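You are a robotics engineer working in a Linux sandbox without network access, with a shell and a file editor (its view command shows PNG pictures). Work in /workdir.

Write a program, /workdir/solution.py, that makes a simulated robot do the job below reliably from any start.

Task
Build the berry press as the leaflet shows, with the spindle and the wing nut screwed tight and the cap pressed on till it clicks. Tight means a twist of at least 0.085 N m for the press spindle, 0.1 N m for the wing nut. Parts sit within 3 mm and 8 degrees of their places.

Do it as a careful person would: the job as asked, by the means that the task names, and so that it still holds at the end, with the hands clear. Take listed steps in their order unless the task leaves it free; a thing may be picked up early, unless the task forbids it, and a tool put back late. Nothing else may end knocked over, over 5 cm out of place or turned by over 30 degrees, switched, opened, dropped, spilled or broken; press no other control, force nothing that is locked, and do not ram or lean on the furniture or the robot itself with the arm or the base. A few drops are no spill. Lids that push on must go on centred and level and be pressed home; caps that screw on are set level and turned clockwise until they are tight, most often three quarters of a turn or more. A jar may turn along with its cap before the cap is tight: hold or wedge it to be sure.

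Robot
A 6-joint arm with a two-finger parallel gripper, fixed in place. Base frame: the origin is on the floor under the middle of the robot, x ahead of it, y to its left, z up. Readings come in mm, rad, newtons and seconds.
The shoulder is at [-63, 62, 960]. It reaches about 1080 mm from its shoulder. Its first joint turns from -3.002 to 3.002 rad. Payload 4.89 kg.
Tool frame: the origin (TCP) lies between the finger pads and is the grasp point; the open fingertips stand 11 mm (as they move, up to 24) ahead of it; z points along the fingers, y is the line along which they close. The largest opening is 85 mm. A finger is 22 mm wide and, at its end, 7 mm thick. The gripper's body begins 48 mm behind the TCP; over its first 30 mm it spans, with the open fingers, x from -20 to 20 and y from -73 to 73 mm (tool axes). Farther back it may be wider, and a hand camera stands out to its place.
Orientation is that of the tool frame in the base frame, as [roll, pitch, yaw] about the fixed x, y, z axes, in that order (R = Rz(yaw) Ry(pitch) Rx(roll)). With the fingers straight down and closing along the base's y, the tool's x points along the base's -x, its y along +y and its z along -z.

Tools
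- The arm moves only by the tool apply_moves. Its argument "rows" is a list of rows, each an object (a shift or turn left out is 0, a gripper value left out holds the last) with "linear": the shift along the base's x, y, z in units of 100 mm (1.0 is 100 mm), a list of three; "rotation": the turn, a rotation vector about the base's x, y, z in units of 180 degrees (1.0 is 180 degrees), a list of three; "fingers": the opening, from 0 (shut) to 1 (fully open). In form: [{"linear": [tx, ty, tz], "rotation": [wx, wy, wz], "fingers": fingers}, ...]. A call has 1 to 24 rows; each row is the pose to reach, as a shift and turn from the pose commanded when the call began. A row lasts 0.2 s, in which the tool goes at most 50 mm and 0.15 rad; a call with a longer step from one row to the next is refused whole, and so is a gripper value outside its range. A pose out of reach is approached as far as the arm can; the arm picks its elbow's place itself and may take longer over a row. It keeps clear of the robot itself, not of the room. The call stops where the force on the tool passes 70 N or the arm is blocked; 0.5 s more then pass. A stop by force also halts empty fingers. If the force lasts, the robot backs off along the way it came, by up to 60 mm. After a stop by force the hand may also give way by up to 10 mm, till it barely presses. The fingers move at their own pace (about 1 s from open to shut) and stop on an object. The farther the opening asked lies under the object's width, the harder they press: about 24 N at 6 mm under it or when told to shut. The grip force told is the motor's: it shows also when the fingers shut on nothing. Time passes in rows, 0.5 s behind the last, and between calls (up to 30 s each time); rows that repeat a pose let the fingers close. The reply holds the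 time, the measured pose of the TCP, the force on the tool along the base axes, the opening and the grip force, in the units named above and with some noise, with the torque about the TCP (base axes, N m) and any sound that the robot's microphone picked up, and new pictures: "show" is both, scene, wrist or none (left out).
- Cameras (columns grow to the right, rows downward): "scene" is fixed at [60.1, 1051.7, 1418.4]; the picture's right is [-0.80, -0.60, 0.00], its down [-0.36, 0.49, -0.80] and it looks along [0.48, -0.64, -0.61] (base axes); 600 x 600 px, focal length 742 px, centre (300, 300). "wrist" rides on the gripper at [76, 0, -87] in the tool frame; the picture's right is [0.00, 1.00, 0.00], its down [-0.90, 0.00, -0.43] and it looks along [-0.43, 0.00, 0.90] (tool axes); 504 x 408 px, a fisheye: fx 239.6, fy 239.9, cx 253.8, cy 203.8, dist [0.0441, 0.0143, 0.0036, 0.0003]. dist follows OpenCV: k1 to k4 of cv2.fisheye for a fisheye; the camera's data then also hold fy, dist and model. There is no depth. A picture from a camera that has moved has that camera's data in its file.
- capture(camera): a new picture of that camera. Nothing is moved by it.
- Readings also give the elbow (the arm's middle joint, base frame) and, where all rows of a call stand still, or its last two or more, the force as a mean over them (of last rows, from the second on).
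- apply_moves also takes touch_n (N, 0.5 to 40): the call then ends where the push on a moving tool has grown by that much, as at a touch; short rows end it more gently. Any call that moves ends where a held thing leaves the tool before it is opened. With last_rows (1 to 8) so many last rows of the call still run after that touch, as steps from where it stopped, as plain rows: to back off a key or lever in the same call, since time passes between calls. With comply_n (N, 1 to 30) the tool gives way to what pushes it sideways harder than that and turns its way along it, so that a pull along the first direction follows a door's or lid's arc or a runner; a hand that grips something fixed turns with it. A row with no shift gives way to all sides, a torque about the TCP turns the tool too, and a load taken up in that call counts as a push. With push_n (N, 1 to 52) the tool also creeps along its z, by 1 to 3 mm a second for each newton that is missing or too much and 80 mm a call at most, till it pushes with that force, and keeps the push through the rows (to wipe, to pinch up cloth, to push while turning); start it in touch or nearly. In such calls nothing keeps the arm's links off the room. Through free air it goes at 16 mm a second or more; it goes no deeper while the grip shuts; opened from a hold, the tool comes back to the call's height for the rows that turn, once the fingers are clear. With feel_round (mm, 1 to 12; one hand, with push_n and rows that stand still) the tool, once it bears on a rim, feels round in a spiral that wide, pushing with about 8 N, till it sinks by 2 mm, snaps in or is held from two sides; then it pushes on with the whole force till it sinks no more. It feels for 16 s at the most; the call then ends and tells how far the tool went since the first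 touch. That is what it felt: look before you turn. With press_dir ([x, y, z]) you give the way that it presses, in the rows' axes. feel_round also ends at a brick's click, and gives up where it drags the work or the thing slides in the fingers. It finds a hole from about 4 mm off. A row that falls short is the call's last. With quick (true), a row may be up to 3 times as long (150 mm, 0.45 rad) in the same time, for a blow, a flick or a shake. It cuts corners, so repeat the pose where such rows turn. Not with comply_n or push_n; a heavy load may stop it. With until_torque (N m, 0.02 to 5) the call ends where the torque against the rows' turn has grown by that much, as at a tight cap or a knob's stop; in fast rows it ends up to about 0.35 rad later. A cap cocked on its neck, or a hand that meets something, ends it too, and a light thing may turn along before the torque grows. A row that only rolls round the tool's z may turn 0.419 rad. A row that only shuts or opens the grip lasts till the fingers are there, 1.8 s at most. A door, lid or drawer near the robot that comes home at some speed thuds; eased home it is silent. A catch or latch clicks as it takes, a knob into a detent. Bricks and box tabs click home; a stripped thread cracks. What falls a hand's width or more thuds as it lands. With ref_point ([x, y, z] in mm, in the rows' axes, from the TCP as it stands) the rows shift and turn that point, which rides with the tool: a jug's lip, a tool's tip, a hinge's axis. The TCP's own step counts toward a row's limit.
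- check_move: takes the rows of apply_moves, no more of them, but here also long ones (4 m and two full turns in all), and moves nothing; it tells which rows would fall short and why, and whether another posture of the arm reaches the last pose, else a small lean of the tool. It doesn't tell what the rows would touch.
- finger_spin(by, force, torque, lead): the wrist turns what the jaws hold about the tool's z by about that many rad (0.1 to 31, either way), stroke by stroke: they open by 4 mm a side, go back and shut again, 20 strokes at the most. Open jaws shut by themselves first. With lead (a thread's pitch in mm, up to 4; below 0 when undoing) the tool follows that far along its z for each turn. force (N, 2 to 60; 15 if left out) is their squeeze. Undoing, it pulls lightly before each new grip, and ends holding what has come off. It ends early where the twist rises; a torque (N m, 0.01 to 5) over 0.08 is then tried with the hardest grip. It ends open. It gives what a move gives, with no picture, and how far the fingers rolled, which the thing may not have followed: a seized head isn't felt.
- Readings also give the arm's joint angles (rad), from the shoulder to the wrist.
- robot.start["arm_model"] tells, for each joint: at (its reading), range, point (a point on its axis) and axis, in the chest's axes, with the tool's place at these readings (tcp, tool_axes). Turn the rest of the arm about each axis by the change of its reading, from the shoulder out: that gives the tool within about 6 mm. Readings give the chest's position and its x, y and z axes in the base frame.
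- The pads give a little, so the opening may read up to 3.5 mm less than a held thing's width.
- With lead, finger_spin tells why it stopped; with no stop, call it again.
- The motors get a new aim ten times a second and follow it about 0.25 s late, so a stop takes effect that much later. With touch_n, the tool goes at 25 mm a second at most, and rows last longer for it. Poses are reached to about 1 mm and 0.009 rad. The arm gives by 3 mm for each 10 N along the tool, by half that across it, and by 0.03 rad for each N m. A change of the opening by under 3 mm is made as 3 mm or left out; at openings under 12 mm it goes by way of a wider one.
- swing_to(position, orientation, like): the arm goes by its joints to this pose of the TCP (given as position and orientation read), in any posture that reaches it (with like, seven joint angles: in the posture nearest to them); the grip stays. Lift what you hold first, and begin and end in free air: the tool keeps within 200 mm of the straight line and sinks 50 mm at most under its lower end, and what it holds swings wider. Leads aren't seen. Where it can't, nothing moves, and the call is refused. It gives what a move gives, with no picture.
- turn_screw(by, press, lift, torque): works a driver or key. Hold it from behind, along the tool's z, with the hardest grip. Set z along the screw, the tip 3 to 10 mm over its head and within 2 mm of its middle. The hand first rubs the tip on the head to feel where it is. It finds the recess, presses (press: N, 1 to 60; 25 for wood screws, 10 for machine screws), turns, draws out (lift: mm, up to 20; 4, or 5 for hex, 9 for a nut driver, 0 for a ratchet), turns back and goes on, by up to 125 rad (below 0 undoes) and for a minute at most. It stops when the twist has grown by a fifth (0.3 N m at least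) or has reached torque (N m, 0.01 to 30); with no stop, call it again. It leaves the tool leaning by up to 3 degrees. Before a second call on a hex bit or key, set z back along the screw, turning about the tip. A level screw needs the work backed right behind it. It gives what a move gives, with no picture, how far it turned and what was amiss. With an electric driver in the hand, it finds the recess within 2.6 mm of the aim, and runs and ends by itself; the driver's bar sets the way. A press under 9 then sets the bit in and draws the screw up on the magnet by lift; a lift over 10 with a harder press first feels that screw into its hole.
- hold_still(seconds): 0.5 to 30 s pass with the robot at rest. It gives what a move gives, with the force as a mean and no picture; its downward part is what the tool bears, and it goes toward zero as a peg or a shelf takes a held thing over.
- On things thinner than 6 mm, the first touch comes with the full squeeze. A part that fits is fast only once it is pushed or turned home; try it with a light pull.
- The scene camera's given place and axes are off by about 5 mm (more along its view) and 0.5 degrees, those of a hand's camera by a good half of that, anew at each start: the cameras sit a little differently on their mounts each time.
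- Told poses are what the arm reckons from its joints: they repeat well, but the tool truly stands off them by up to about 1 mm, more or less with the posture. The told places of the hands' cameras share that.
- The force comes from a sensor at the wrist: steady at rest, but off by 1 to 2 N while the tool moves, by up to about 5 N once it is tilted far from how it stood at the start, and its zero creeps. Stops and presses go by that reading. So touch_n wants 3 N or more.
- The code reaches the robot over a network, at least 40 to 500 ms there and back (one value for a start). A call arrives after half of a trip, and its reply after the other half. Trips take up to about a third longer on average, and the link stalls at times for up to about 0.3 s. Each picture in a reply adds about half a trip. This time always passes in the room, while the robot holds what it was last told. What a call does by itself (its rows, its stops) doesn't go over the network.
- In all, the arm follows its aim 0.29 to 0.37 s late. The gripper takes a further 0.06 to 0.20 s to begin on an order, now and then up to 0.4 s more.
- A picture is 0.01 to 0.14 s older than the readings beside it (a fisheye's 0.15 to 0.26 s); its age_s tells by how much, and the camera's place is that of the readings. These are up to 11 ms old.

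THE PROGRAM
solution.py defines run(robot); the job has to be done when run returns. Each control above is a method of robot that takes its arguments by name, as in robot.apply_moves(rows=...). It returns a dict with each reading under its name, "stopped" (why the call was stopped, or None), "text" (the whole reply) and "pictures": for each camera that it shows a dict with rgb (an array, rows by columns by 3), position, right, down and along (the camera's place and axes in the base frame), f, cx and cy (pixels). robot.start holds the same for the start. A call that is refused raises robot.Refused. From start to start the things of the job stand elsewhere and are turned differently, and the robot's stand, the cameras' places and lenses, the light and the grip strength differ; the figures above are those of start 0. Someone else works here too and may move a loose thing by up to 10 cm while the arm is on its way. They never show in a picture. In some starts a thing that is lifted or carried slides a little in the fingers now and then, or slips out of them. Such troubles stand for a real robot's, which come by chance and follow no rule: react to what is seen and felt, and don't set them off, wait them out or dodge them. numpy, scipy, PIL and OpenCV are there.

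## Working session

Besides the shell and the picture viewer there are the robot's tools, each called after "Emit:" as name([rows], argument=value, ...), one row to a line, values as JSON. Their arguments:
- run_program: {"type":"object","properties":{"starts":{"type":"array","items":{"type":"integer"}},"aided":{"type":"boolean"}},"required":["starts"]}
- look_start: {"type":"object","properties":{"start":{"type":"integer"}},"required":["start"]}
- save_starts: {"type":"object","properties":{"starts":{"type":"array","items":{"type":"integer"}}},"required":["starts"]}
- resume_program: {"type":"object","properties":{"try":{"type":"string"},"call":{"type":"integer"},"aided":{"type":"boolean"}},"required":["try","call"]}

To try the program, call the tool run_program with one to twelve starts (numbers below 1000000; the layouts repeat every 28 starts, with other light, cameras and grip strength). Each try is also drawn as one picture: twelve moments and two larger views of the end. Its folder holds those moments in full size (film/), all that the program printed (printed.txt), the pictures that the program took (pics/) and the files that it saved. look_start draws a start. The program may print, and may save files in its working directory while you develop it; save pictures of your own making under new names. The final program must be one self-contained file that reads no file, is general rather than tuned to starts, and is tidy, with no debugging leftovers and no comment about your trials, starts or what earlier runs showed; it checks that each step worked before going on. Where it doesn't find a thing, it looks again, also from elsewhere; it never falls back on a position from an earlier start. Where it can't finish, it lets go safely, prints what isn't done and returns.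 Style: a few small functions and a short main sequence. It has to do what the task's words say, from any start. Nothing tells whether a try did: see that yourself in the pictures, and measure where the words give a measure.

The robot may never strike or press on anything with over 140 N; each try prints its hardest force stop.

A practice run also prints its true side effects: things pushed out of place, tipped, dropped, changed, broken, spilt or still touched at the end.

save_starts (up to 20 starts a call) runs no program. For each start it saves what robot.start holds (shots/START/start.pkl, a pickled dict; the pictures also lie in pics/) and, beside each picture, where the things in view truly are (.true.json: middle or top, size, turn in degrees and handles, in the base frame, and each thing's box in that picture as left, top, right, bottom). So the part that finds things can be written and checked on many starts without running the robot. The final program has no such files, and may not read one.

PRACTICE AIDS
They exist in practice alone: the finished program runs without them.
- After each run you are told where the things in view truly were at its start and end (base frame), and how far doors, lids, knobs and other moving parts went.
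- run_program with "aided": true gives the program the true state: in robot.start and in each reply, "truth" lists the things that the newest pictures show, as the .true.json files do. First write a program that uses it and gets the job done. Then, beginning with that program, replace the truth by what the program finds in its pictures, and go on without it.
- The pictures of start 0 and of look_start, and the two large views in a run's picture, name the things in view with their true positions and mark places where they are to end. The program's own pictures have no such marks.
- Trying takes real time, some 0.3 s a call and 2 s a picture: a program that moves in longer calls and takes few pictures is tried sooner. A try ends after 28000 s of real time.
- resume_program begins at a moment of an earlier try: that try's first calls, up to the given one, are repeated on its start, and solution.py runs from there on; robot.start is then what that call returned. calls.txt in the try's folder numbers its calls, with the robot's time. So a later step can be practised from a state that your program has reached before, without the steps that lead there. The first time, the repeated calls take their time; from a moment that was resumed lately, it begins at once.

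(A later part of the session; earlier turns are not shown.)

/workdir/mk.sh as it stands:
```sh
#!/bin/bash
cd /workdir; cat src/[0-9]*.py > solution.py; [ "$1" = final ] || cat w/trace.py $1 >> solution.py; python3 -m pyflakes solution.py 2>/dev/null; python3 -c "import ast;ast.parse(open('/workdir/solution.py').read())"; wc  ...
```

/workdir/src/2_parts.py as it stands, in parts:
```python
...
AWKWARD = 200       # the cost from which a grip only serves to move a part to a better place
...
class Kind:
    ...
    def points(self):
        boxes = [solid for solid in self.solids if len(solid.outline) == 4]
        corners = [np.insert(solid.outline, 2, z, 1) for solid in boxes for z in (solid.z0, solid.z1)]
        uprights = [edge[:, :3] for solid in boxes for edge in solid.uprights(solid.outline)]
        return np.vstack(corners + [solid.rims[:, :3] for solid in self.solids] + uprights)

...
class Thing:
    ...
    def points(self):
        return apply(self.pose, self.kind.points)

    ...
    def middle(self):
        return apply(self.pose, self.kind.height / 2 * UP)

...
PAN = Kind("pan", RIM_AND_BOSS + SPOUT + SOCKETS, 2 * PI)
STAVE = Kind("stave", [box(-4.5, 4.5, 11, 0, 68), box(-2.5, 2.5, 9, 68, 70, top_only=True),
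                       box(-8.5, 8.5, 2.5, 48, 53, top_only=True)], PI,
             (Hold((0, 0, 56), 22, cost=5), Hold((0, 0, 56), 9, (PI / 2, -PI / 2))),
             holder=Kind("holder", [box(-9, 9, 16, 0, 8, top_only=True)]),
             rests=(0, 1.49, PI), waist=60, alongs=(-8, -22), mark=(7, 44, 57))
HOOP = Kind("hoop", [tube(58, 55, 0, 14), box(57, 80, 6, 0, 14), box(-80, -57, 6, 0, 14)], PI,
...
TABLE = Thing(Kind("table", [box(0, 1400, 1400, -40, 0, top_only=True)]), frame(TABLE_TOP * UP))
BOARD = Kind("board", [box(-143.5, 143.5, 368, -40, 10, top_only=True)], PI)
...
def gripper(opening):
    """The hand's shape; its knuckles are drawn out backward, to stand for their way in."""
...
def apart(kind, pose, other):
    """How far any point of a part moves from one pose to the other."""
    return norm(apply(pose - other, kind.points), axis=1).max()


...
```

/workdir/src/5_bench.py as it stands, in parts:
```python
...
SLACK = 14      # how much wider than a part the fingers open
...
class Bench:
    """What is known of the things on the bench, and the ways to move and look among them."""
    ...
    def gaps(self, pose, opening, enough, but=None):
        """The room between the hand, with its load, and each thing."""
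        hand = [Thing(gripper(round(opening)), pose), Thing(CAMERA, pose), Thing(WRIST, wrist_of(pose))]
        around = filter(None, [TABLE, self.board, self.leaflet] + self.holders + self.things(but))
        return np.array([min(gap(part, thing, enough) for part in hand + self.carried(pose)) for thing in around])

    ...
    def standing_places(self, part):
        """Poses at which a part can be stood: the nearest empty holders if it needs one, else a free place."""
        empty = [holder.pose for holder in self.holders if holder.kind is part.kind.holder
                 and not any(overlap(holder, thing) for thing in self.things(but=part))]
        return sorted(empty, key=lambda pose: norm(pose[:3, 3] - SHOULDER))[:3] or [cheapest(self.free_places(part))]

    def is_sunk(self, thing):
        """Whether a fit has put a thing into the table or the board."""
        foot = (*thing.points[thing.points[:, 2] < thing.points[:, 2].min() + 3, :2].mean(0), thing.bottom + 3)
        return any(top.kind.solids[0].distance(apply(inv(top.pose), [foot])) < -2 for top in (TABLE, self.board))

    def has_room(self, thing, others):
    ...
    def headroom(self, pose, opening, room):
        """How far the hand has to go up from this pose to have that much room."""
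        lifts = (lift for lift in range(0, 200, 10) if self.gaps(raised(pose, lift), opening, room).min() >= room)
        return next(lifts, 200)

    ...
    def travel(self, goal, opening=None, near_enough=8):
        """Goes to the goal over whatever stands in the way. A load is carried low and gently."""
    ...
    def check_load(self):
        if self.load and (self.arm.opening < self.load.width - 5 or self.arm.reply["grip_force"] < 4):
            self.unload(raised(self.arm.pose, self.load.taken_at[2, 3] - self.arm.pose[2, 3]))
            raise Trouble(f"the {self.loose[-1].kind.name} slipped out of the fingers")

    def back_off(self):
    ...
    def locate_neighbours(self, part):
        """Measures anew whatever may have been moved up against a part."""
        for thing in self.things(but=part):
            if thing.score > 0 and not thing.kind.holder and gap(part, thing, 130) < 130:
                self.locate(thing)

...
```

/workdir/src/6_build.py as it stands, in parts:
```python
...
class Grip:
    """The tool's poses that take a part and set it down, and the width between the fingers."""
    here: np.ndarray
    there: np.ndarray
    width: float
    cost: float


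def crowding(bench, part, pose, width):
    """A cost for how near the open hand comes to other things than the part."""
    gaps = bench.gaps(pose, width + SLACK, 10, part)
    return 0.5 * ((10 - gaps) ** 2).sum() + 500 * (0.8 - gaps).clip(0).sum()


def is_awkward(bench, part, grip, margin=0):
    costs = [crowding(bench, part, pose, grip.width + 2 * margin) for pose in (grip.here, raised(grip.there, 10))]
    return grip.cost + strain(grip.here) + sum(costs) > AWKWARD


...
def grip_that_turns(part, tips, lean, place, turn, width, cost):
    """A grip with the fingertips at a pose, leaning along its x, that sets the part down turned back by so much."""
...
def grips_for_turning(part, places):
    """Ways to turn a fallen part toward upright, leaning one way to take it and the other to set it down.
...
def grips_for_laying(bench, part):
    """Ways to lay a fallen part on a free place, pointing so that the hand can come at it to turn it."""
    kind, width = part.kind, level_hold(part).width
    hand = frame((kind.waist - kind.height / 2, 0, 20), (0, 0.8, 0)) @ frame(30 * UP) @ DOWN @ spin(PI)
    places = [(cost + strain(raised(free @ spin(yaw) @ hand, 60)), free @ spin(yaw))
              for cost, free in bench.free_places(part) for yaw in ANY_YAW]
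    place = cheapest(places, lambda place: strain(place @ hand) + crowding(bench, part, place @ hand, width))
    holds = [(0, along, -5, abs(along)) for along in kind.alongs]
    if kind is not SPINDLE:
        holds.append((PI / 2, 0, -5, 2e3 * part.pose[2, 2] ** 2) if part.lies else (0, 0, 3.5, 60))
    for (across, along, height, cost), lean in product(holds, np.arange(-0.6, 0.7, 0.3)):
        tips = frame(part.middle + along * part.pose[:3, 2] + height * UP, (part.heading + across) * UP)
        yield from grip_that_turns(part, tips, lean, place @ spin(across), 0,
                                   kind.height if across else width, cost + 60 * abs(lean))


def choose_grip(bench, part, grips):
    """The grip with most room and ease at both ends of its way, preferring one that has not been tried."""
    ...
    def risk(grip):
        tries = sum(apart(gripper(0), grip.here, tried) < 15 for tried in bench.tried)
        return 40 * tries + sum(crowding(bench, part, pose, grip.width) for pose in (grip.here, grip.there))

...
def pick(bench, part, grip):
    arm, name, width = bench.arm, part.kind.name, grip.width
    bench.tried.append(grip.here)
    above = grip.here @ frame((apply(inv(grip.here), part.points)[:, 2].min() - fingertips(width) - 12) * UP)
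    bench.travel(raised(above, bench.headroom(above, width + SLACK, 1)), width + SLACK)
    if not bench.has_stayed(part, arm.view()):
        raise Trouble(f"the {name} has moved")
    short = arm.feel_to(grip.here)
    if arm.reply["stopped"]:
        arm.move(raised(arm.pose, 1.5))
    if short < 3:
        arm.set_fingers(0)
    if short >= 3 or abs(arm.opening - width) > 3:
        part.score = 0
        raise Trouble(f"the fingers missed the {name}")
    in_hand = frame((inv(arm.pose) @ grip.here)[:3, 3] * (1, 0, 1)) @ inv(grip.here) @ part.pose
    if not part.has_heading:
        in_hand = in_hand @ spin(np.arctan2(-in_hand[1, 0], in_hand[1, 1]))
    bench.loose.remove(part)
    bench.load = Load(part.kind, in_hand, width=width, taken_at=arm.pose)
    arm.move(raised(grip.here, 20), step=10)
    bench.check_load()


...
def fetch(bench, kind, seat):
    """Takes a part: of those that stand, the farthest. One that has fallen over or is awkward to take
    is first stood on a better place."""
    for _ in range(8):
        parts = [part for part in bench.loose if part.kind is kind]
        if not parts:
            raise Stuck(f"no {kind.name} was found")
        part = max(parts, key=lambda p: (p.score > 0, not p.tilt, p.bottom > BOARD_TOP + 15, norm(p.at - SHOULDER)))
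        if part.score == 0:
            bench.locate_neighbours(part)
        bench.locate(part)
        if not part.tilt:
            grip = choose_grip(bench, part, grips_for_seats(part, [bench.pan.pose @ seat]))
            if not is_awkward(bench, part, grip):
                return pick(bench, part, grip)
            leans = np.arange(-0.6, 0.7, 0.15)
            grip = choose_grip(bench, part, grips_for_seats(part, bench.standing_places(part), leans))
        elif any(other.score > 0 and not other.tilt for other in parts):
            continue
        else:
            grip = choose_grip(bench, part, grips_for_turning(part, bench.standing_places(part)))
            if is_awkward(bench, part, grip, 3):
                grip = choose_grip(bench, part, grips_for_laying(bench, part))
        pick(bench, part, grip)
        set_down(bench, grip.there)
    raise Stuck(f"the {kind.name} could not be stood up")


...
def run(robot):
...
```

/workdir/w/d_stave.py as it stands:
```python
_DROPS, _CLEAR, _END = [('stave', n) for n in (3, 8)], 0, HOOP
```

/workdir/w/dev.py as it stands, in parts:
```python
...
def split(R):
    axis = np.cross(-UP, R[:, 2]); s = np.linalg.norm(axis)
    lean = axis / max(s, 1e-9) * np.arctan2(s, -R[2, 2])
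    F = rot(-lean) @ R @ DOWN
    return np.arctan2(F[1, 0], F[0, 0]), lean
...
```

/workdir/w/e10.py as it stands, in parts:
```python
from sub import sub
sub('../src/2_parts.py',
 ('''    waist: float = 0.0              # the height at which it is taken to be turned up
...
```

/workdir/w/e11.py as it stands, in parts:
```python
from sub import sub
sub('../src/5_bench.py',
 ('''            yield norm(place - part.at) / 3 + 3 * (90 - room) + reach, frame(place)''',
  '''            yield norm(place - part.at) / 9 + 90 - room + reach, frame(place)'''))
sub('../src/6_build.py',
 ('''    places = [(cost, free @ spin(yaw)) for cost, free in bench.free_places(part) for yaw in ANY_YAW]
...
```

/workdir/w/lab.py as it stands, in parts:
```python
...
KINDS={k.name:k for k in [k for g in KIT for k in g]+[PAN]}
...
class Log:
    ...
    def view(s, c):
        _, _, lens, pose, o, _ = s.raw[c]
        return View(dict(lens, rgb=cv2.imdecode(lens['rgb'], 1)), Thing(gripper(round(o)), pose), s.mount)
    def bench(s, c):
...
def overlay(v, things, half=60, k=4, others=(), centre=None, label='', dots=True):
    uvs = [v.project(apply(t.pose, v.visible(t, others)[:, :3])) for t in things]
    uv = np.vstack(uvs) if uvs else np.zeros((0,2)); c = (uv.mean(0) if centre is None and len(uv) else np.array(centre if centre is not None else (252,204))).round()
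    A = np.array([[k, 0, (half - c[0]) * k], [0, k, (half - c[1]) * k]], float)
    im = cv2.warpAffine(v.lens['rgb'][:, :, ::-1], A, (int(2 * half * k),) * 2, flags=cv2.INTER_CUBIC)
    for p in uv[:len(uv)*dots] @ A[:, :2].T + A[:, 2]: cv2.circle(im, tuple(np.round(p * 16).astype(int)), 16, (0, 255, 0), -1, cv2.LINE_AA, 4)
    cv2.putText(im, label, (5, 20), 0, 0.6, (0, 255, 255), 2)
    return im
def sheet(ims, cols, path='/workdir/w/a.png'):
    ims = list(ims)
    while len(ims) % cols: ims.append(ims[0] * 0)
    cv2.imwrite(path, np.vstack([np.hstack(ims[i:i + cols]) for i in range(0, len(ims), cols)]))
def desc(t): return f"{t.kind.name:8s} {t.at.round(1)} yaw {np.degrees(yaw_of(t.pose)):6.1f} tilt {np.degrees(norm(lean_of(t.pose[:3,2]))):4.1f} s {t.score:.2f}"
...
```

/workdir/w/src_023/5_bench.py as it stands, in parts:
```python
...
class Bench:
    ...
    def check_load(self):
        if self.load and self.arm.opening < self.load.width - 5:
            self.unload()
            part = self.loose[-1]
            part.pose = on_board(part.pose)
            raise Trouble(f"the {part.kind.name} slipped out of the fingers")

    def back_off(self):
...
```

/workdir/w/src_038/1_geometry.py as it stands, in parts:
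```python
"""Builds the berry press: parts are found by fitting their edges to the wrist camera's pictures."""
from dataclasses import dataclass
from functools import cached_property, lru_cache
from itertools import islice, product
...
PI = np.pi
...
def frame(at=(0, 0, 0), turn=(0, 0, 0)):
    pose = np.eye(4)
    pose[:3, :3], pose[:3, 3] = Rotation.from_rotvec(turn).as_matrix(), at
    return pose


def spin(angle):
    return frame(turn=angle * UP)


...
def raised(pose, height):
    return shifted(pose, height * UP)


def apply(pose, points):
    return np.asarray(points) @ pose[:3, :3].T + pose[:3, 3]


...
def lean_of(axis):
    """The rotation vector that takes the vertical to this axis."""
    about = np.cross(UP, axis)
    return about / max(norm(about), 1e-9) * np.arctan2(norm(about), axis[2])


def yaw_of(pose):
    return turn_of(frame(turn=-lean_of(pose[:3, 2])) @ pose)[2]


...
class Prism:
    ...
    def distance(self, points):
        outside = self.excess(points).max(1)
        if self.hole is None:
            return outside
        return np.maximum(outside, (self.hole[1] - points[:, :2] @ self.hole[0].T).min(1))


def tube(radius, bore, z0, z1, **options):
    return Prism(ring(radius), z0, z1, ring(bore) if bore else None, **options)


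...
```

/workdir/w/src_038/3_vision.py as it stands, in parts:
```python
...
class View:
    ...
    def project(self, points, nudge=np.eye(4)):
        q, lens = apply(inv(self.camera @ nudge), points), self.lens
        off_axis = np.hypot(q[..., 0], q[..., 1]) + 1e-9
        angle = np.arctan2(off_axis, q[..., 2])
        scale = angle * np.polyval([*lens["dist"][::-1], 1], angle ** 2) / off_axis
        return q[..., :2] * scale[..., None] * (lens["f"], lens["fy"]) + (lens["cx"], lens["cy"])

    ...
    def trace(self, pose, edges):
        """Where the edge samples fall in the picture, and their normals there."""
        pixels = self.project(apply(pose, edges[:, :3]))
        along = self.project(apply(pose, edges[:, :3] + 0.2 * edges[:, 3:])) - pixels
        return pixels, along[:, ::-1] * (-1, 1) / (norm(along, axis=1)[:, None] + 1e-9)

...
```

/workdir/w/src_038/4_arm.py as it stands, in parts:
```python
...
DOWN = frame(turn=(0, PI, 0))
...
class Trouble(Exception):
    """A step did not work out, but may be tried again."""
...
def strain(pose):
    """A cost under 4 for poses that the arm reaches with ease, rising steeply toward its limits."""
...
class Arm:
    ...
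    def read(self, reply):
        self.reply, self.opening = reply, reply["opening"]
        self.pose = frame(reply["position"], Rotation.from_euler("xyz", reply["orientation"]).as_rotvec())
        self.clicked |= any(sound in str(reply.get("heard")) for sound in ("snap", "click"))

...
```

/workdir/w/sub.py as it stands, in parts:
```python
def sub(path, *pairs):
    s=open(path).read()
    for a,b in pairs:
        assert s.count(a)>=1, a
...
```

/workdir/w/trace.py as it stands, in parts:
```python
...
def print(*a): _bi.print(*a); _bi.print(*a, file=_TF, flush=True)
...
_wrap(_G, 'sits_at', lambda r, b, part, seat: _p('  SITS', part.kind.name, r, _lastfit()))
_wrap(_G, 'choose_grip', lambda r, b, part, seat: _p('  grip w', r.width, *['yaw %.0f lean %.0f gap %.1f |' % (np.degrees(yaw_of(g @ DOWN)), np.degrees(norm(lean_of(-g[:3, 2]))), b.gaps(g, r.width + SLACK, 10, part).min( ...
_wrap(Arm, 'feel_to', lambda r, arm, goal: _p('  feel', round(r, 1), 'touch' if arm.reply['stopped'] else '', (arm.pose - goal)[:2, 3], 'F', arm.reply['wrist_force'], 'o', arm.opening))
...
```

```bash
cd /workdir/w && cat > t104.py <<'E'
exec(open('lab.py').read())
ims=[]
def show(run,cs,at,half=75,k=2.6):
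    L=Log(run)
    for c in cs:
        c=max(i for i in L.ids if i<=c); v=L.view(c); b=L.bench(min(i for i in L.ids if i>c))
        p=min((t for t in b.loose if t.kind is STAVE),key=lambda t:norm(t.middle[:2]-at))
        ims.append(overlay(v,[p],half,k,centre=v.project(p.middle),label=f'{run[-3:]} c{c}'))
show('040_start184',[328,330,333,361],(551,578))
show('040_start187',[613,615,617,643],(535,705))
show('040_start174',[328,330,332,561],(577,632))
sheet(ims,4)
E
python3 t104.py; sed -n '/1432.9 c667/,$p' ../runs/040_start187/trace.txt | grep -v "mark False" | cut -c1-150 | head -30;  sed -n '/1164.6 c562/,/1250/p' ../runs/040_start174/trace.txt | grep -v "mark False" | cut -c1-150 | head -24
```

```text
[1432.9 c667] measure True stave [566.5 699.  754.4] yaw 166.1 tilt 85.4 s 0.54 d[-2.   0.5 68.2] r[-179.3    2.7   -9.4] [0.55, 0.49]
[1432.9 c667]   grip w 22 yaw 166 lean 40 gap 3.0 | yaw 91 lean 45 gap 10.0 | cost 21 2 35
[1440.2 c669]   stayed stave True d[0.  0.4 0.5] r[ 0. -0. -0.] s 0.48
[1442.0 c670]   feel 7.6 touch [-6.4  1.4] F [-0.5, 0.5, -0.2] o 36.1
Trying again: the fingers missed the stave.
[1452.9 c677] measure True pan [482.6 564.8 749.6] yaw 137.2 tilt 0.0 s 0.41 d[-0.2 -0.  -0. ] r[ 0.  0. -0.] [0.41, 0.4]
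[1460.4 c681] measure True hoop [571.5 816.7 749.7] yaw 90.7 tilt 0.0 s 0.50 d[-0.1  0.   0.2] r[ 0.   0.  -0.1] [0.5, 0.49]
[1491.5 c693] measure False stave [500.1 715.5 761.4] yaw -9.7 tilt 99.8 s 0.53 d[-1.5  0.  -0.1] r[-1.2  4.4 -6.9] [0.53, 0.48]
[1496.8 c697] measure True stave [491.5 640.4 784.8] yaw 77.2 tilt 116.8 s 0.52 d[-5.5  0.1 65.2] r[179.  -10.1  15.6] [0.5, 0.5]
[1496.8 c697]   grip w 22 yaw 78 lean 50 gap -4.4 | yaw 91 lean 65 gap -8.6 | cost 20 21232 2796
[1496.8 c697]   grip w 22 yaw -102 lean 17 gap 10.0 | yaw 30 lean 17 gap -4.5 | cost 26 251 0
[1506.3 c700]   stayed stave True d[-0.   0.3  0. ] r[0.2 0.  0.1] s 0.43
[1509.0 c701]   feel 0.7  [-0.8 -0.2] F [-0.4, 0.4, 0.0] o 36.5
[1523.0 c706]   feel 3.7 touch [0.2 0. ] F [-0.2, -0.6, -0.9] o 22.0
[1531.0 c712] measure True stave [443.1 664.4 754.5] yaw -150.3 tilt 85.4 s 0.42 d[31.7  1.6  4.7] r[  0.7 -31.6   0.9] [0.49, 0.33]
[1531.0 c712]   grip w 22 yaw 30 lean 50 gap 2.2 | yaw -86 lean 36 gap 10.0 | cost 2 0 31
[1536.5 c714]   stayed stave True d[0.4 0.4 4.6] r[ 0.5 -0.  -0. ] s 0.23
[1539.0 c715]   feel 0.3  [0.2 0.4] F [-1.0, -0.3, -1.6] o 36.5
[1552.4 c720]   feel 2.9 touch [-0.5 -0.3] F [-1.2, -0.3, -1.5] o 22.0
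[1565.0 c727] measure True stave [464.6 723.4 750. ] yaw 92.7 tilt 0.0 s 0.28 d[ 0.1 -1.1 -0.1] r[-0.2 -0.  -1. ] [0.2, 0.38]
[1565.0 c727]   grip w 9 yaw -177 lean 0 gap 10.0 | yaw 119 lean 0 gap 5.9 | cost 0 2 0
[1571.6 c729]   stayed stave True d[-0.5  0.8  0. ] r[ 0.   0.  -0.2] s 0.23
[1574.3 c730]   feel 0.2  [0.4 0.6] F [-0.2, -0.7, -0.5] o 23.2
[1581.9 c734]   stayed pan True d[ 0.1 -0.1  0. ] r[ 0.   0.  -0.1] s 0.40
[1583.4 c735]   load stave d[ 0.9 -0.2  0.4] tilt 0
[1588.3 c736]   feel 17.4 touch [-0.3 -0. ] F [-0.4, -0.3, -0.7] o 8.7
[1590.6 c737]    call apply_moves {'push_n': 10, 'press_dir': [0, 0, -1]} stopped: None heard: None [525.1, 588.5, 854.2] F [-2.4, 0.6, 9.5] T [0.07, 
[1600.7 c743]   SITS stave True d[ 0.1 -0.1 -0.6] r[-0.2  0.2 -0. ] s 0.26
[1605.1 c747] measure True pan [482.4 564.7 749.7] yaw 137.2 tilt 0.0 s 0.39 d[0.1 0.2 0.1] r[ 0.  0. -0.] [0.39, 0.38]
[1612.7 c751] measure True hoop [571.3 816.7 749.6] yaw 90.6 tilt 0.0 s 0.52 d[-0.   0.1 -0.2] r[ 0.   0.  -0.1] [0.52, 0.5]
[1164.6 c562]   feel 0.3  [-0.4  0.2] F [0.8, -0.3, -0.5] o 36.5
Trying again: the arm stopped on its way (None).
[1177.4 c568]   feel 15.2 touch [0.  0.6] F [1.1, -0.4, -0.8] o 21.9
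[1179.7 c569]    call apply_moves {'push_n': 10, 'press_dir': [0, 0, -1]} stopped: None heard: None [557.2, 667.7, 777.4] F [0.3, -0.9, 10.2] T [-0.26
[1189.9 c575] measure True pan [537.8 543.2 749.7] yaw -63.5 tilt 0.0 s 0.39 d[-0.  -0.2 -0.2] r[0.  0.  0.1] [0.41, 0.37]
[1197.0 c579] measure True stave [594.5 602.4 754.5] yaw 120.2 tilt 85.4 s 0.40 d[0.5 0.2 0.4] r[-0.4 -0.6  0.3] [0.34, 0.43]
[1197.0 c579]   grip w 22 yaw 120 lean 40 gap 3.2 | yaw 89 lean 45 gap 1.6 | cost 21 66 44
[1203.1 c581]   stayed stave True d[ 0.  -0.1  0.3] r[ 0.1 -0.  -0. ] s 0.52
[1205.4 c582]   feel 0.6  [-0.   0.2] F [0.8, -0.4, -0.7] o 36.5
Trying again: the arm stopped on its way (None).
[1218.2 c588]   feel 16.1 touch [ 0.4 -0.4] F [1.1, -0.7, -0.9] o 21.9
[1220.4 c589]    call apply_moves {'push_n': 10, 'press_dir': [0, 0, -1]} stopped: None heard: None [557.3, 667.7, 779.1] F [3.3, 0.4, 4.4] T [-0.28, 
[1230.4 c595] measure True pan [537.9 543.1 749.6] yaw -63.4 tilt 0.0 s 0.41 d[ 0.1  0.1 -0. ] r[0. 0. 0.] [0.44, 0.37]
[1237.4 c599] measure True stave [561.5 658.6 762. ] yaw -55.6 tilt 97.7 s 0.43 d[-0.9  1.1 65.6] r[176.8  -0.3   5.3] [0.4, 0.44]
[1237.4 c599]   grip w 22 yaw -56 lean 40 gap 4.5 | yaw -89 lean 42 gap 7.9 | cost 1 2 20
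[1244.2 c601]   stayed stave True d[1.  0.8 7.7] r[ 1.6  0.  -0.2] s 0.36
[1246.7 c602]   feel -0.6  [0.3 0.2] F [0.9, -0.3, -0.3] o 35.9
[1259.0 c606]   feel 2.6 touch [0.3 0.2] F [-0.1, -1.2, 1.4] o 21.9
[1271.0 c613] measure True stave [475.5 714.2 749.9] yaw 90.4 tilt 0.0 s 0.28 d[-1.5 -0.4  0.5] r[-0.1  0.3  0.1] [0.25, 0.45]
[1271.0 c613]   grip w 9 yaw -180 lean 0 gap 10.0 | yaw -9 lean 0 gap 5.9 | cost 0 2 0
[1277.4 c615]   stayed stave True d[0.1 0.3 0. ] r[ 0.   0.  -0.7] s 0.30
[1280.1 c616]   feel -0.2  [0.2 0.2] F [0.3, -1.5, 0.0] o 23.2
[1292.0 c621]   stayed pan True d[ 0.5 -0.4  0. ] r[ 0.   0.  -0.3] s 0.39
[1293.4 c622]   load stave d[-0.3 -0.6  0.2] tilt 0
```

View /workdir/w/a.png

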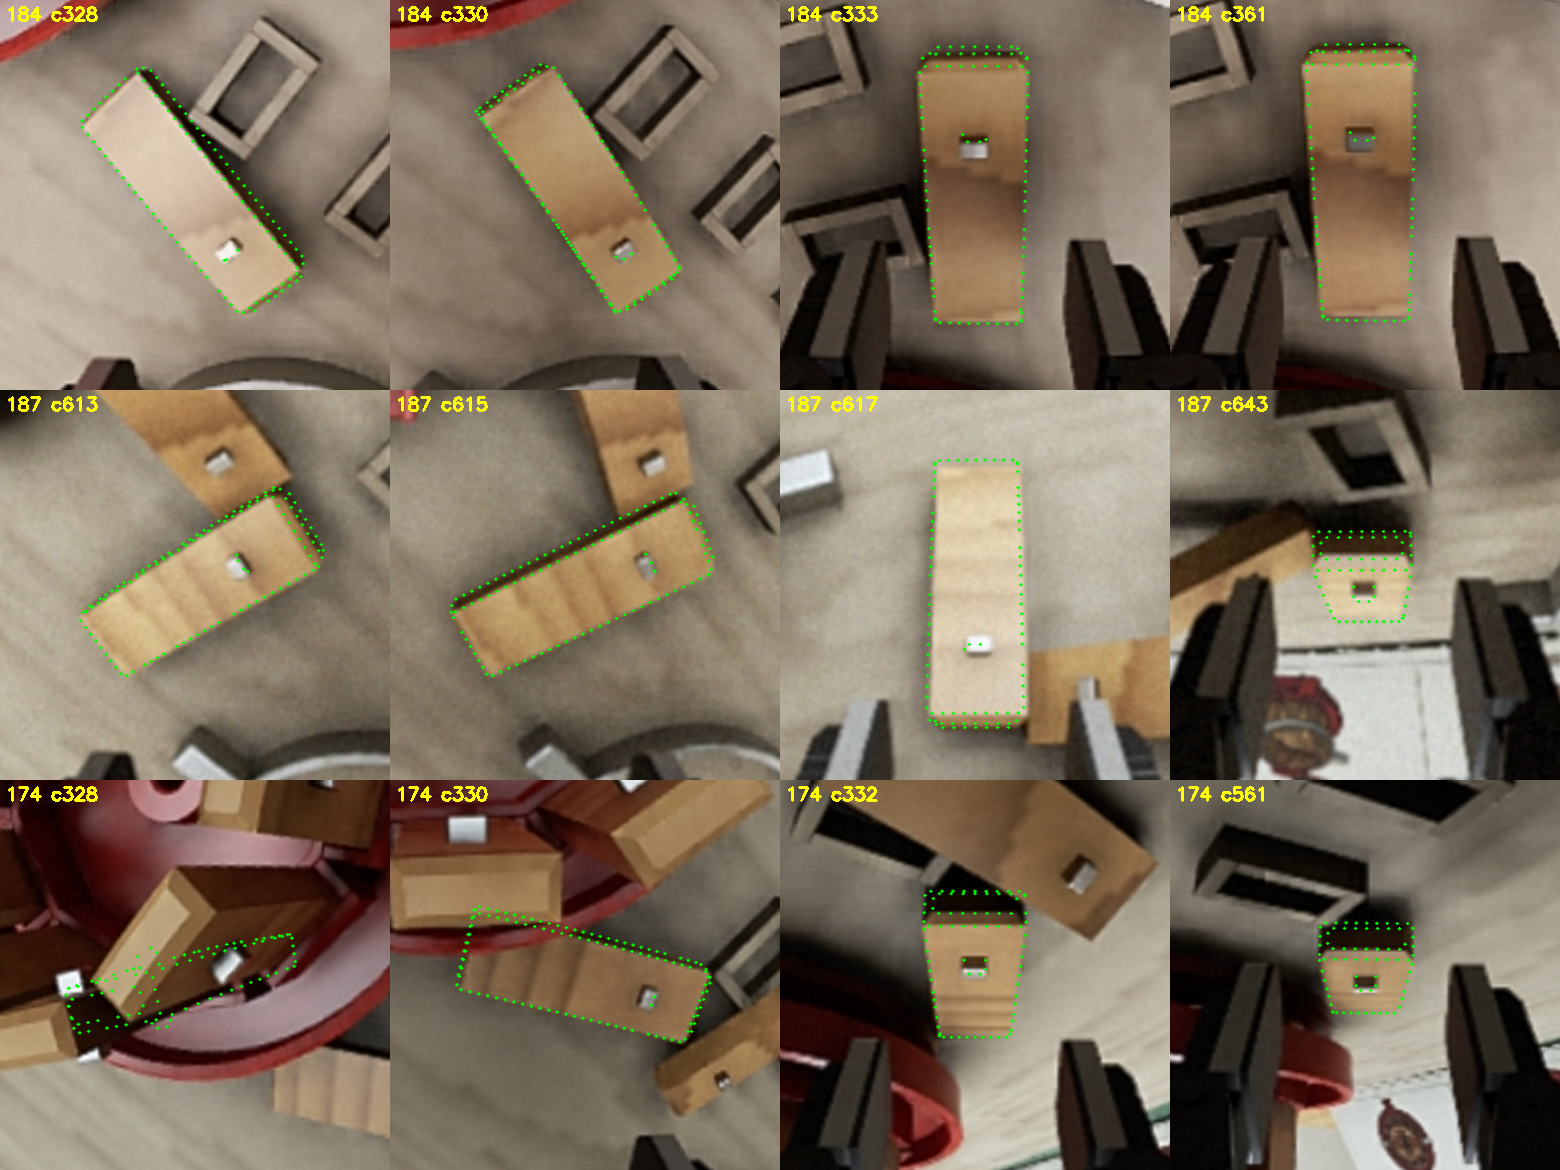

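```bash
cd /workdir/w && cat > e12.py <<'E'
from sub import sub
sub('../src/2_parts.py',
 ('alongs=(-8, -22)','alongs=(-8, -22, 26)'),
 ('''STAVE = Kind(''','''PAN_FLOOR = Kind("floor", [tube(70, 0, -20, 20)])
STAVE = Kind('''))
sub('../src/5_bench.py',
 ('''        """Whether a fit has put a thing into the table or the board."""
        foot = (*thing.points[thing.points[:, 2] < thing.points[:, 2].min() + 3, :2].mean(0), thing.bottom + 3)
        return any(top.kind.solids[0].distance(apply(inv(top.pose), [foot])) < -2 for top in (TABLE, self.board))
''','''        """Whether a fit has put a thing into the table, the board or the pan's floor."""
        foot = (*thing.points[thing.points[:, 2] < thing.points[:, 2].min() + 3, :2].mean(0), thing.bottom + 3)
        floor = [Thing(PAN_FLOOR, self.pan.pose)] if self.pan and thing.kind is not self.pan.kind else []
        tops = [TABLE, self.board] + floor
        return any(top.kind.solids[0].distance(apply(inv(top.pose), [foot])) < -2 for top in tops)
'''))
sub('../src/6_build.py',
 ('''def is_awkward(bench, part, grip, margin=0):
    costs = [crowding(bench, part, pose, grip.width + 2 * margin) for pose in (grip.here, raised(grip.there, 10))]
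    return grip.cost + strain(grip.here) + sum(costs) > AWKWARD
''','''def is_awkward(bench, part, grip, margin=0, lift=0):
    costs = [crowding(bench, part, pose, grip.width + 2 * margin) for pose in (grip.here, raised(grip.there, 10))]
    return grip.cost + strain(raised(grip.here, lift)) + sum(costs) > AWKWARD
'''),
 ('''        tries = sum(apart(gripper(0), grip.here, tried) < 15 for tried in bench.tried)
        return 40 * tries + sum(''','''        repeats = sum(20 * (norm(grip.here - tried) < 10) + 30 * (apart(gripper(0), grip.here, tried) < 15)
                      for tried in bench.tried)
        return repeats + sum('''),
 ('''        if part.score == 0:
            bench.locate_neighbours(part)
''','''        if in_doubt := part.score == 0:
            bench.locate_neighbours(part)
'''),
 ('''            if is_awkward(bench, part, grip, 3):''','''            if in_doubt or is_awkward(bench, part, grip, margin=3, lift=50):'''))
E
python3 e12.py; awk 'length>120{print FILENAME": "FNR}' ../src/*.py; cat > t105.py <<'E'
exec(open('lab.py').read())
import re
def g(b,p,r): return 'w%.0f '%r.width+' '.join('at %s yaw %.0f lean %.0f gap %.1f strain %.0f |'%(x[:3,3].round(),np.degrees(yaw_of(x@DOWN)),np.degrees(norm(lean_of(-x[:3,2]))),b.gaps(x,r.width+SLACK,10,p).min(),strain(x)) for x in (r.here,r.there))+' cost %.0f'%r.cost
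for run,c,at in ('040_start184',330,(551,578)),('040_start187',615,(535,705)),('040_start174',559,(577,632)):
    L=Log(run)
    first=[i for i in L.ids if sum(n=='stave' for n,p in L.raw[i][5]['loose'])==10][0]
    b=L.bench([i for i in L.ids if i>c][0]); b.holders=[Thing(KINDS[n].holder,p) for n,p in L.raw[first][5]['loose'] if KINDS[n].holder]
    p=min((t for t in b.loose if t.kind is STAVE),key=lambda t:norm(t.middle[:2]-at))
    r=choose_grip(b,p,grips_for_turning(p,b.standing_places(p))); print(run,is_awkward(b,p,r,3,50),g(b,p,r))
    for k in range(4):
        r=choose_grip(b,p,grips_for_laying(b,p)); b.tried.append(r.here); print('    ',g(b,p,r))
# is_sunk against all accepted measures of earlier runs
n=0
for d in sorted(glob.glob('/workdir/runs/03[45]_*')+glob.glob('/workdir/runs/040_*')):
    L=Log(d.split('/')[-1]); prev={}
    for c in L.ids[16::2]:
        st=L.raw[c][5]
        if st['pan'] is None or st['board'] is None: continue
        b=Bench.__new__(Bench); b.board=Thing(BOARD,st['board']); b.pan=Thing(PAN,st['pan'])
        for name,p in st['loose']:
            k=(name,tuple(p[:3,3].round(1)))
            if k in prev: continue
            prev[k]=1; n+=1
            if b.is_sunk(Thing(KINDS[name],p)): print(d[-12:],c,desc(Thing(KINDS[name],p)))
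print(n)
E
python3 t105.py
```

```text
040_start184 True w22 at [561. 618. 776.] yaw 76 lean 40 gap -1.5 strain 3481 | at [460. 592. 826.] yaw -91 lean 46 gap 10.0 strain 315 | cost 23
     w22 at [558. 605. 777.] yaw -104 lean 0 gap -2.2 strain 3 | at [586. 362. 778.] yaw 30 lean 0 gap 5.6 strain 0 | cost 26
     w22 at [558. 605. 777.] yaw -104 lean 0 gap -2.2 strain 3 | at [586. 362. 778.] yaw 30 lean 0 gap 5.6 strain 0 | cost 26
     w22 at [556. 598. 776.] yaw -104 lean 17 gap -2.2 strain 2 | at [592. 365. 777.] yaw 30 lean 17 gap 2.6 strain 0 | cost 44
     w22 at [560. 611. 776.] yaw -104 lean 17 gap -2.2 strain 3 | at [580. 358. 777.] yaw 30 lean 17 gap 2.6 strain 0 | cost 44
040_start187 False w22 at [493. 716. 777.] yaw -13 lean 40 gap 3.0 strain 1 | at [404. 749. 826.] yaw -89 lean 45 gap 10.0 strain 3 | cost 1
     w70 at [533. 707. 768.] yaw 77 lean 0 gap 2.1 strain 1 | at [407. 645. 768.] yaw 120 lean 0 gap 4.9 strain 1 | cost 13
     w22 at [507. 713. 778.] yaw -13 lean 0 gap 5.4 strain 1 | at [384. 632. 778.] yaw 30 lean 0 gap 2.6 strain 0 | cost 26
     w22 at [494. 716. 777.] yaw -13 lean 34 gap 2.2 strain 1 | at [373. 625. 777.] yaw 30 lean 34 gap 2.5 strain 0 | cost 62
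     w70 at [533. 707. 768.] yaw 77 lean 0 gap 2.1 strain 1 | at [407. 645. 768.] yaw 120 lean 0 gap 4.9 strain 1 | cost 13
040_start174 True w22 at [557. 667. 777.] yaw -60 lean 40 gap 3.2 strain 85 | at [475. 699. 826.] yaw -89 lean 45 gap 4.0 strain 2 | cost 1
     w22 at [564. 655. 778.] yaw -60 lean 0 gap 4.4 strain 2 | at [602. 432. 778.] yaw 30 lean 0 gap 3.6 strain 0 | cost 26
     w22 at [564. 655. 778.] yaw -60 lean 0 gap 4.4 strain 2 | at [602. 432. 778.] yaw 30 lean 0 gap 3.6 strain 0 | cost 26
     w22 at [558. 666. 777.] yaw -60 lean 34 gap 2.4 strain 2 | at [590. 425. 777.] yaw 30 lean 34 gap 2.5 strain 0 | cost 62
     w22 at [564. 655. 778.] yaw -60 lean 0 gap 4.4 strain 2 | at [602. 432. 778.] yaw 30 lean 0 gap 3.6 strain 0 | cost 26
040_start170 92 stave    [551.5 600.5 750. ] yaw   85.1 tilt  0.3 s 1.00
040_start170 181 stave    [580.8 570.4 749.9] yaw   48.5 tilt  0.1 s 1.00
040_start172 195 stave    [643.4 607.5 749.9] yaw  170.8 tilt  0.3 s 1.00
040_start174 179 stave    [572.1 577.4 749.9] yaw   44.6 tilt  0.2 s 1.00
040_start175 93 stave    [501.1 535.6 749.9] yaw  135.1 tilt  0.3 s 1.00
040_start177 194 stave    [341.1 566.1 750. ] yaw -150.3 tilt  0.1 s 1.00
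040_start177 241 stave    [341.7 566.9 759.5] yaw -154.9 tilt  0.3 s 1.00
040_start183 211 stave    [527.1 531.5 749.9] yaw  107.4 tilt  0.3 s 1.00
040_start184 93 stave    [522.8 505.1 749.9] yaw   54.5 tilt  0.2 s 1.00
040_start187 91 stave    [491.7 516.8 750. ] yaw  101.1 tilt  0.2 s 1.00
040_start190 198 stave    [335.4 593.4 750. ] yaw  121.1 tilt  0.3 s 1.00
1825
```

```bash
cd /workdir/w && cat > e13.py <<'E'
from sub import sub
sub('../src/6_build.py',
 ('''    width: float
    cost: float


def crowding(bench, part, pose, width):
    """A cost for how near the open hand comes to other things than the part."""
    gaps = bench.gaps(pose, width + SLACK, 10, part)
''','''    width: float
    cost: float
    slack: float = SLACK

    @property
    def opening(self):
        return self.width + self.slack


def crowding(bench, part, pose, opening):
    """A cost for how near the open hand comes to other things than the part."""
    gaps = bench.gaps(pose, opening, 10, part)
'''),
 ('grip.width + 2 * margin','grip.opening + 2 * margin'),
 ('crowding(bench, part, place @ hand, width))','crowding(bench, part, place @ hand, width + SLACK))'),
 ('''        yield from grip_that_turns(part, tips, lean, place @ spin(across), 0,
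                                   kind.height if across else width, cost + 60 * abs(lean))
''','''        for grip in grip_that_turns(part, tips, lean, place @ spin(across), 0,
                                    kind.height if across else width, cost + 60 * abs(lean)):
            yield from (grip, replace(grip, slack=SLACK / 2, cost=grip.cost + 60))
'''),
 ('crowding(bench, part, pose, grip.width) for','crowding(bench, part, pose, grip.opening) for'),
 ('''    bench.travel(raised(above, bench.headroom(above, width + SLACK, 1)), width + SLACK)''',
  '''    bench.travel(raised(above, bench.headroom(above, grip.opening, 1)), grip.opening)'''))
sub('../src/1_geometry.py',('from dataclasses import dataclass\n','from dataclasses import dataclass, replace\n'))
sub('trace.py',('b.gaps(g, r.width + SLACK, 10, part)','b.gaps(g, r.opening, 10, part)'),('crowding(b, part, r.here, r.width)','crowding(b, part, r.here, r.opening)'),("'  grip w', r.width,","'  grip w', r.width, 'tight' * (r.slack < SLACK),"))
sub('t105.py',('r.width+SLACK','r.opening'),("n=0\n","raise SystemExit\n"))
E
python3 e13.py; awk 'length>120{print FILENAME": "FNR}' ../src/*.py; python3 t105.py | head -5; sed -n '/ 227.6 c110/,/ 466.9 c233/p' ../runs/040_start177/trace.txt | grep -v "mark False\|stayed pan\| load \|SITS stave True" | sed 's/F \[.*\] o/o/; s/ d\[.*r\[[^]]*\]//; s/  */ /g' | cut -c1-120 | head -50; grep FAULT ../runs/040_*/trace.txt | cut -c9-
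```

```text
040_start184 True w22 at [561. 618. 776.] yaw 76 lean 40 gap -1.5 strain 3481 | at [460. 592. 826.] yaw -91 lean 46 gap 10.0 strain 315 | cost 23
     w22 at [558. 605. 777.] yaw -104 lean 0 gap 1.2 strain 3 | at [586. 362. 778.] yaw 30 lean 0 gap 5.0 strain 0 | cost 86
     w22 at [558. 605. 777.] yaw -104 lean 0 gap 1.2 strain 3 | at [586. 362. 778.] yaw 30 lean 0 gap 5.0 strain 0 | cost 86
     w22 at [558. 605. 777.] yaw -104 lean 0 gap 1.2 strain 3 | at [586. 362. 778.] yaw 30 lean 0 gap 5.0 strain 0 | cost 86
     w22 at [556. 598. 776.] yaw -104 lean 17 gap 1.0 strain 2 | at [592. 365. 777.] yaw 30 lean 17 gap 2.1 strain 0 | cost 104
[ 227.6 c110] measure True stave [434.9 810.2 749.9] yaw 89.3 tilt 0.0 s 0.35 [0.31, 0.4]
[ 227.6 c110] grip w 9 yaw -1 lean 11 gap 0.3 | yaw 48 lean 11 gap 10.0 | cost 12 1 309
[ 227.6 c110] grip w 9 yaw -1 lean 26 gap 0.3 | yaw -1 lean 26 gap 10.0 | cost 27 1 300
[ 233.0 c112] stayed stave True s 0.39
[ 235.6 c113] feel 3.3 touch [-0.5 0.6] o 22.4
Trying again: the fingers missed the stave.
[ 245.9 c120] measure True stave [434.8 810. 749.9] yaw 89.2 tilt 0.0 s 0.38 [0.38, 0.3]
[ 245.9 c120] grip w 22 yaw 89 lean 11 gap 6.9 | yaw -42 lean 11 gap 9.9 | cost 17 1 5
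[ 250.0 c122] stayed stave True s 0.44
[ 252.5 c123] feel 0.0 [ 0.1 -0.5] o 35.9
[ 270.6 c130] feel 3.0 touch [ 0.2 -0.3] o 22.1
[ 285.9 c140] measure True stave [375.1 810.2 749.9] yaw 89.4 tilt 0.0 s 0.33 [0.27, 0.36]
[ 285.9 c140] grip w 9 yaw -1 lean 0 gap 10.0 | yaw 120 lean 0 gap 10.0 | cost 0 1 0
[ 290.3 c142] stayed stave True s 0.31
[ 293.0 c143] feel 0.1 [0.1 0.2] o 23.1
[ 309.7 c150] feel 17.0 touch [ 0.2 -0.1] o 8.8
[ 312.0 c151] call apply_moves {'push_n': 10, 'press_dir': [0, 0, -1]} stopped: None heard: None [425.4, 614.1, 853.7] o
[ 327.1 c161] measure True stave [435.1 765.1 750. ] yaw 90.1 tilt 0.0 s 0.29 [0.3, 0.34]
[ 327.1 c161] grip w 9 yaw 0 lean 0 gap 10.0 | yaw 48 lean 0 gap 5.9 | cost 0 1 0
[ 331.6 c163] stayed stave True s 0.35
[ 334.3 c164] feel 0.3 [-0.2 0. ] o 22.9
[ 349.6 c170] feel 2.9 touch [0.2 0.1] o 8.8
[ 362.2 c180] measure True stave [374.9 765.3 750. ] yaw 90.7 tilt 0.0 s 0.32 [0.3, 0.34]
[ 362.2 c180] grip w 9 yaw 1 lean 0 gap 10.0 | yaw 120 lean 0 gap 5.9 | cost 0 1 0
[ 367.0 c182] stayed stave True s 0.29
[ 369.7 c183] feel 0.1 [-0. 0.] o 22.9
[ 377.2 c186] FAULT drop False stave at [341. 566. 869.] pan [383. 590. 750.]
[ 379.9 c187] call apply_moves {} stopped: None heard: thud [341.3, 566.1, 938.0] o 33.5 []
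[ 381.5 c188] call apply_moves {} stopped: None heard: thud, thud [341.3, 566.1, 938.2] o 0.0 []
Trying again: the stave slipped out of the fingers.
[ 391.2 c194] measure True stave [434.9 720.1 749.9] yaw 90.6 tilt 0.0 s 0.28 [0.26, 0.36]
[ 391.2 c194] grip w 9 yaw 1 lean 0 gap 10.0 | yaw 120 lean 0 gap 5.9 | cost 0 1 0
[ 396.0 c196] stayed stave True s 0.39
[ 398.7 c197] feel -0.3 [ 0.4 -0. ] o 22.9
[ 416.4 c204] feel 3.2 touch [ 0.5 -0.4] o 8.8
[ 430.5 c214] measure True stave [374.6 720. 749.9] yaw 89.3 tilt 0.0 s 0.30 [0.26, 0.33]
[ 430.5 c214] grip w 9 yaw -1 lean 0 gap 10.0 | yaw 12 lean 0 gap 5.9 | cost 0 1 0
[ 435.2 c216] stayed stave True s 0.33
[ 438.1 c217] feel -0.0 [-0.2 0.4] o 23.1
[ 453.6 c223] feel 2.8 touch [-0.1 0.1] o 8.8
[ 466.9 c233] measure True stave [341.7 566.9 759.5] yaw -154.9 tilt 0.3 s 0.43 [0.37, 0.42]
040_start170/trace.txt:[ 222.8 c84] FAULT drop False stave at [551. 619. 860.] pan [549. 534. 750.]
040_start170/trace.txt:[ 438.1 c175] FAULT drop False stave at [581. 570. 880.] pan [549. 534. 750.]
040_start171/trace.txt:[ 193.6 c84] FAULT drop False stave at [482. 782. 860.] pan [542. 615. 750.]
040_start171/trace.txt:[ 423.6 c196] FAULT drop False stave at [374. 765. 860.] pan [542. 615. 750.]
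040_start172/trace.txt:[ 202.2 c83] FAULT drop False stave at [587. 730. 860.] pan [654. 557. 750.]
040_start172/trace.txt:[ 433.0 c189] FAULT drop False stave at [630. 617. 879.] pan [654. 557. 750.]
040_start174/trace.txt:[ 177.5 c83] FAULT drop False stave at [542. 662. 860.] pan [538. 543. 750.]
040_start174/trace.txt:[ 351.3 c173] FAULT drop False stave at [572. 577. 880.] pan [538. 543. 750.]
040_start175/trace.txt:[ 181.2 c85] FAULT drop False stave at [496. 551. 859.] pan [535. 501. 750.]
040_start175/trace.txt:[ 355.4 c178] FAULT drop False stave at [439. 617. 859.] pan [535. 501. 750.]
040_start177/trace.txt:[ 176.0 c82] FAULT drop False stave at [427. 821. 860.] pan [383. 590. 750.]
040_start177/trace.txt:[ 377.2 c186] FAULT drop False stave at [341. 566. 869.] pan [383. 590. 750.]
040_start180/trace.txt:[ 209.5 c84] FAULT drop False stave at [574. 667. 860.] pan [615. 470. 750.]
040_start180/trace.txt:[ 452.6 c191] FAULT drop False stave at [475. 665. 860.] pan [615. 470. 750.]
040_start183/trace.txt:[ 188.7 c82] FAULT drop False stave at [492. 652. 860.] pan [541. 486. 750.]
040_start183/trace.txt:[ 450.7 c203] FAULT drop False stave at [527. 532. 879.] pan [541. 486. 750.]
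040_start184/trace.txt:[ 184.4 c85] FAULT drop False stave at [523. 522. 860.] pan [495. 466. 750.]
040_start184/trace.txt:[ 359.0 c177] FAULT drop False stave at [475. 592. 860.] pan [495. 466. 750.]
040_start187/trace.txt:[ 183.5 c83] FAULT drop False stave at [490. 536. 880.] pan [482. 565. 750.]
040_start187/trace.txt:[ 503.6 c213] FAULT drop False stave at [473. 728. 860.] pan [482. 565. 750.]
040_start189/trace.txt:[ 208.8 c83] FAULT drop False stave at [460. 763. 859.] pan [529. 566. 750.]
040_start189/trace.txt:[ 460.6 c190] FAULT drop False stave at [375. 715. 842.] pan [529. 566. 750.]
040_start190/trace.txt:[ 198.4 c83] FAULT drop False stave at [380. 788. 860.] pan [360. 552. 750.]
040_start190/trace.txt:[ 444.6 c192] FAULT drop False stave at [342. 609. 880.] pan [360. 552. 750.]
```

```bash
cd /workdir/w && cat > t106.py <<'E'
exec(open('lab.py').read())
import re
for d in sorted(glob.glob('/workdir/runs/040_*')):
    run=d.split('/')[-1]; L=Log(run); tr=open(d+'/trace.txt').read()
    for c,at,pan in re.findall(r'c(\d+)\] FAULT drop False stave at \[(.*?)\] pan \[(.*?)\]',tr):
        c=int(c); at=np.array(at.split(),float); pan=np.array(pan.split(),float)
        if norm(at[:2]-pan[:2])>110: continue
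        before={}
        for i in [i for i in L.ids if i<c]:
            for x in L.raw[i][5]['truth'] or []: before[x.get('id',x['name'])+str(np.round(np.array(x['centre'])/6))]=x
        new={}
        for i in [i for i in L.ids if i>c][:3]:
            for x in L.raw[i][5]['truth'] or []:
                if 'stave' in x['name'] and all(norm(np.array(x['centre'])-y['centre'])>4 for y in before.values()): new[tuple(np.round(x['centre']))]=x['tilt']
        print(run[-3:],c,'r %.0f'%norm(at[:2]-pan[:2]),at,[( [int(a) for a in k],v,'r %.0f'%norm(np.array(k[:2])-pan[:2])) for k,v in new.items()])
E
python3 t106.py; sed -n '/ 438.1 c175/,/ 6[0-9][0-9].[0-9] c/p' ../runs/040_start170/trace.txt | grep -v "mark False\|stayed pan\| load " | sed 's/F \[.*\] o/o/; s/ d\[.*r\[[^]]*\]//; s/  */ /g' | cut -c1-120 | head -24
```

```text
170 84 r 85 [551. 619. 860.] [([598, 660, 757], 85, 'r 135')]
170 175 r 48 [581. 570. 880.] [([635, 631, 760], 90, 'r 130')]
172 189 r 65 [630. 617. 879.] [([595, 675, 757], 85, 'r 132')]
174 173 r 48 [572. 577. 880.] [([577, 632, 757], 85, 'r 97')]
175 85 r 63 [496. 551. 859.] [([488, 581, 785], 0, 'r 93')]
177 186 r 48 [341. 566. 869.] [([167, 532, 7], 85, 'r 224')]
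183 203 r 48 [527. 532. 879.] [([468, 586, 757], 85, 'r 124')]
184 85 r 63 [523. 522. 860.] [([551, 579, 757], 85, 'r 126'), ([519, 585, 784], 20, 'r 121')]
187 83 r 30 [490. 536. 880.] [([494, 615, 793], 90, 'r 51')]
190 192 r 60 [342. 609. 880.] [([358, 650, 785], 1, 'r 98')]
[ 438.1 c175] FAULT drop False stave at [581. 570. 880.] pan [549. 534. 750.]
[ 443.4 c176] call apply_moves {} stopped: None heard: thud [580.6, 570.6, 959.9] o 34.0 []
Trying again: the stave slipped out of the fingers.
[ 457.1 c183] measure True stave [536. 669.7 750. ] yaw 89.9 tilt 0.0 s 0.35 [0.32, 0.41]
[ 457.1 c183] grip w 9 yaw -0 lean 0 gap 10.0 | yaw -42 lean 0 gap 5.9 | cost 0 1 0
[ 462.0 c185] stayed stave True s 0.37
[ 465.6 c186] feel 0.3 [0. 0.4] o 23.2
[ 482.4 c192] feel 3.1 touch [0.1 0.2] o 8.8
[ 494.2 c198] SITS stave True s 0.31
[ 501.0 c202] measure True stave [475.7 669.6 750. ] yaw 89.7 tilt 0.0 s 0.31 [0.33, 0.28]
[ 501.0 c202] grip w 9 yaw -0 lean 0 gap 10.0 | yaw 30 lean 0 gap 5.9 | cost 0 1 0
[ 506.6 c204] stayed stave True s 0.34
[ 510.2 c205] feel 0.4 [0.4 0.3] o 22.8
[ 526.8 c211] feel 3.0 touch [0.4 0.2] o 8.8
[ 536.6 c217] SITS stave True s 0.39
[ 542.9 c221] measure False stave [547.6 579.9 750. ] yaw 84.7 tilt 0.0 s 0.11 [0.3, 0.04]
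[ 580.8 c233] measure True stave [564.1 668.8 754.3] yaw -14.2 tilt 85.4 s 0.53 [0.56, 0.47]
[ 588.2 c237] measure True stave [579.9 571.4 773.6] yaw 49.4 tilt 0.7 s 0.30 [0.29, 0.28]
[ 588.2 c237] grip w 9 yaw -41 lean 1 gap 3.2 | yaw 102 lean 0 gap 5.9 | cost 3 1 23
[ 594.9 c239] stayed stave True s 0.31
[ 598.5 c240] feel 0.0 [0.6 0.2] o 23.2
```

```bash
cd /workdir/w && cat > e14.py <<'E'
from sub import sub
sub('../src/5_bench.py',
 ('''            raise Trouble(f"the {self.loose[-1].kind.name} slipped out of the fingers")
''','''            part = self.loose[-1]
            part.score = float(norm(part.at - self.pan.at) > 100)   # nearer, a part that is built in may pass for it
            raise Trouble(f"the {part.kind.name} slipped out of the fingers")
'''))
E
python3 e14.py; awk 'length>120{print FILENAME": "FNR}' ../src/*.py; cat > t107.py <<'E'
# which sockets are filled at the end (from the truth in the log), and way up
exec(open('/workdir/w/lab.py').read())
for d in sorted(glob.glob(f'/workdir/runs/{sys.argv[1]}_*')):
    L=Log(d.split('/')[-1]); st=L.raw[L.ids[-1]][5]; seats=[(st['pan']@spin(k*PI/5)@frame((48.35,0,59)))[:3,3] for k in range(10)]
    n=0
    for c in L.ids[-4:]:
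        tr=[x for x in L.raw[c][5]['truth'] or [] if 'stave' in x['name']]
        n=max(n,sum(any(norm(s-x['centre'])<3 and x['tilt']<5 for x in tr) for s in seats))
    print(d[-3:],n,end=' | ')
E
python3 t107.py 040; cd ..; echo "_DROPS, _CLEAR, _END = [('stave', n) for n in (2, 9)], 0, HOOP" > w/d_stave.py; ./mk.sh "w/d_stave.py w/drops3.py"
```

```text
170 9 | 171 10 | 172 10 | 174 10 | 175 10 | 177 8 | 180 10 | 183 10 | 184 9 | 187 10 | 189 10 | 190 10 | 1524 solution.py
```

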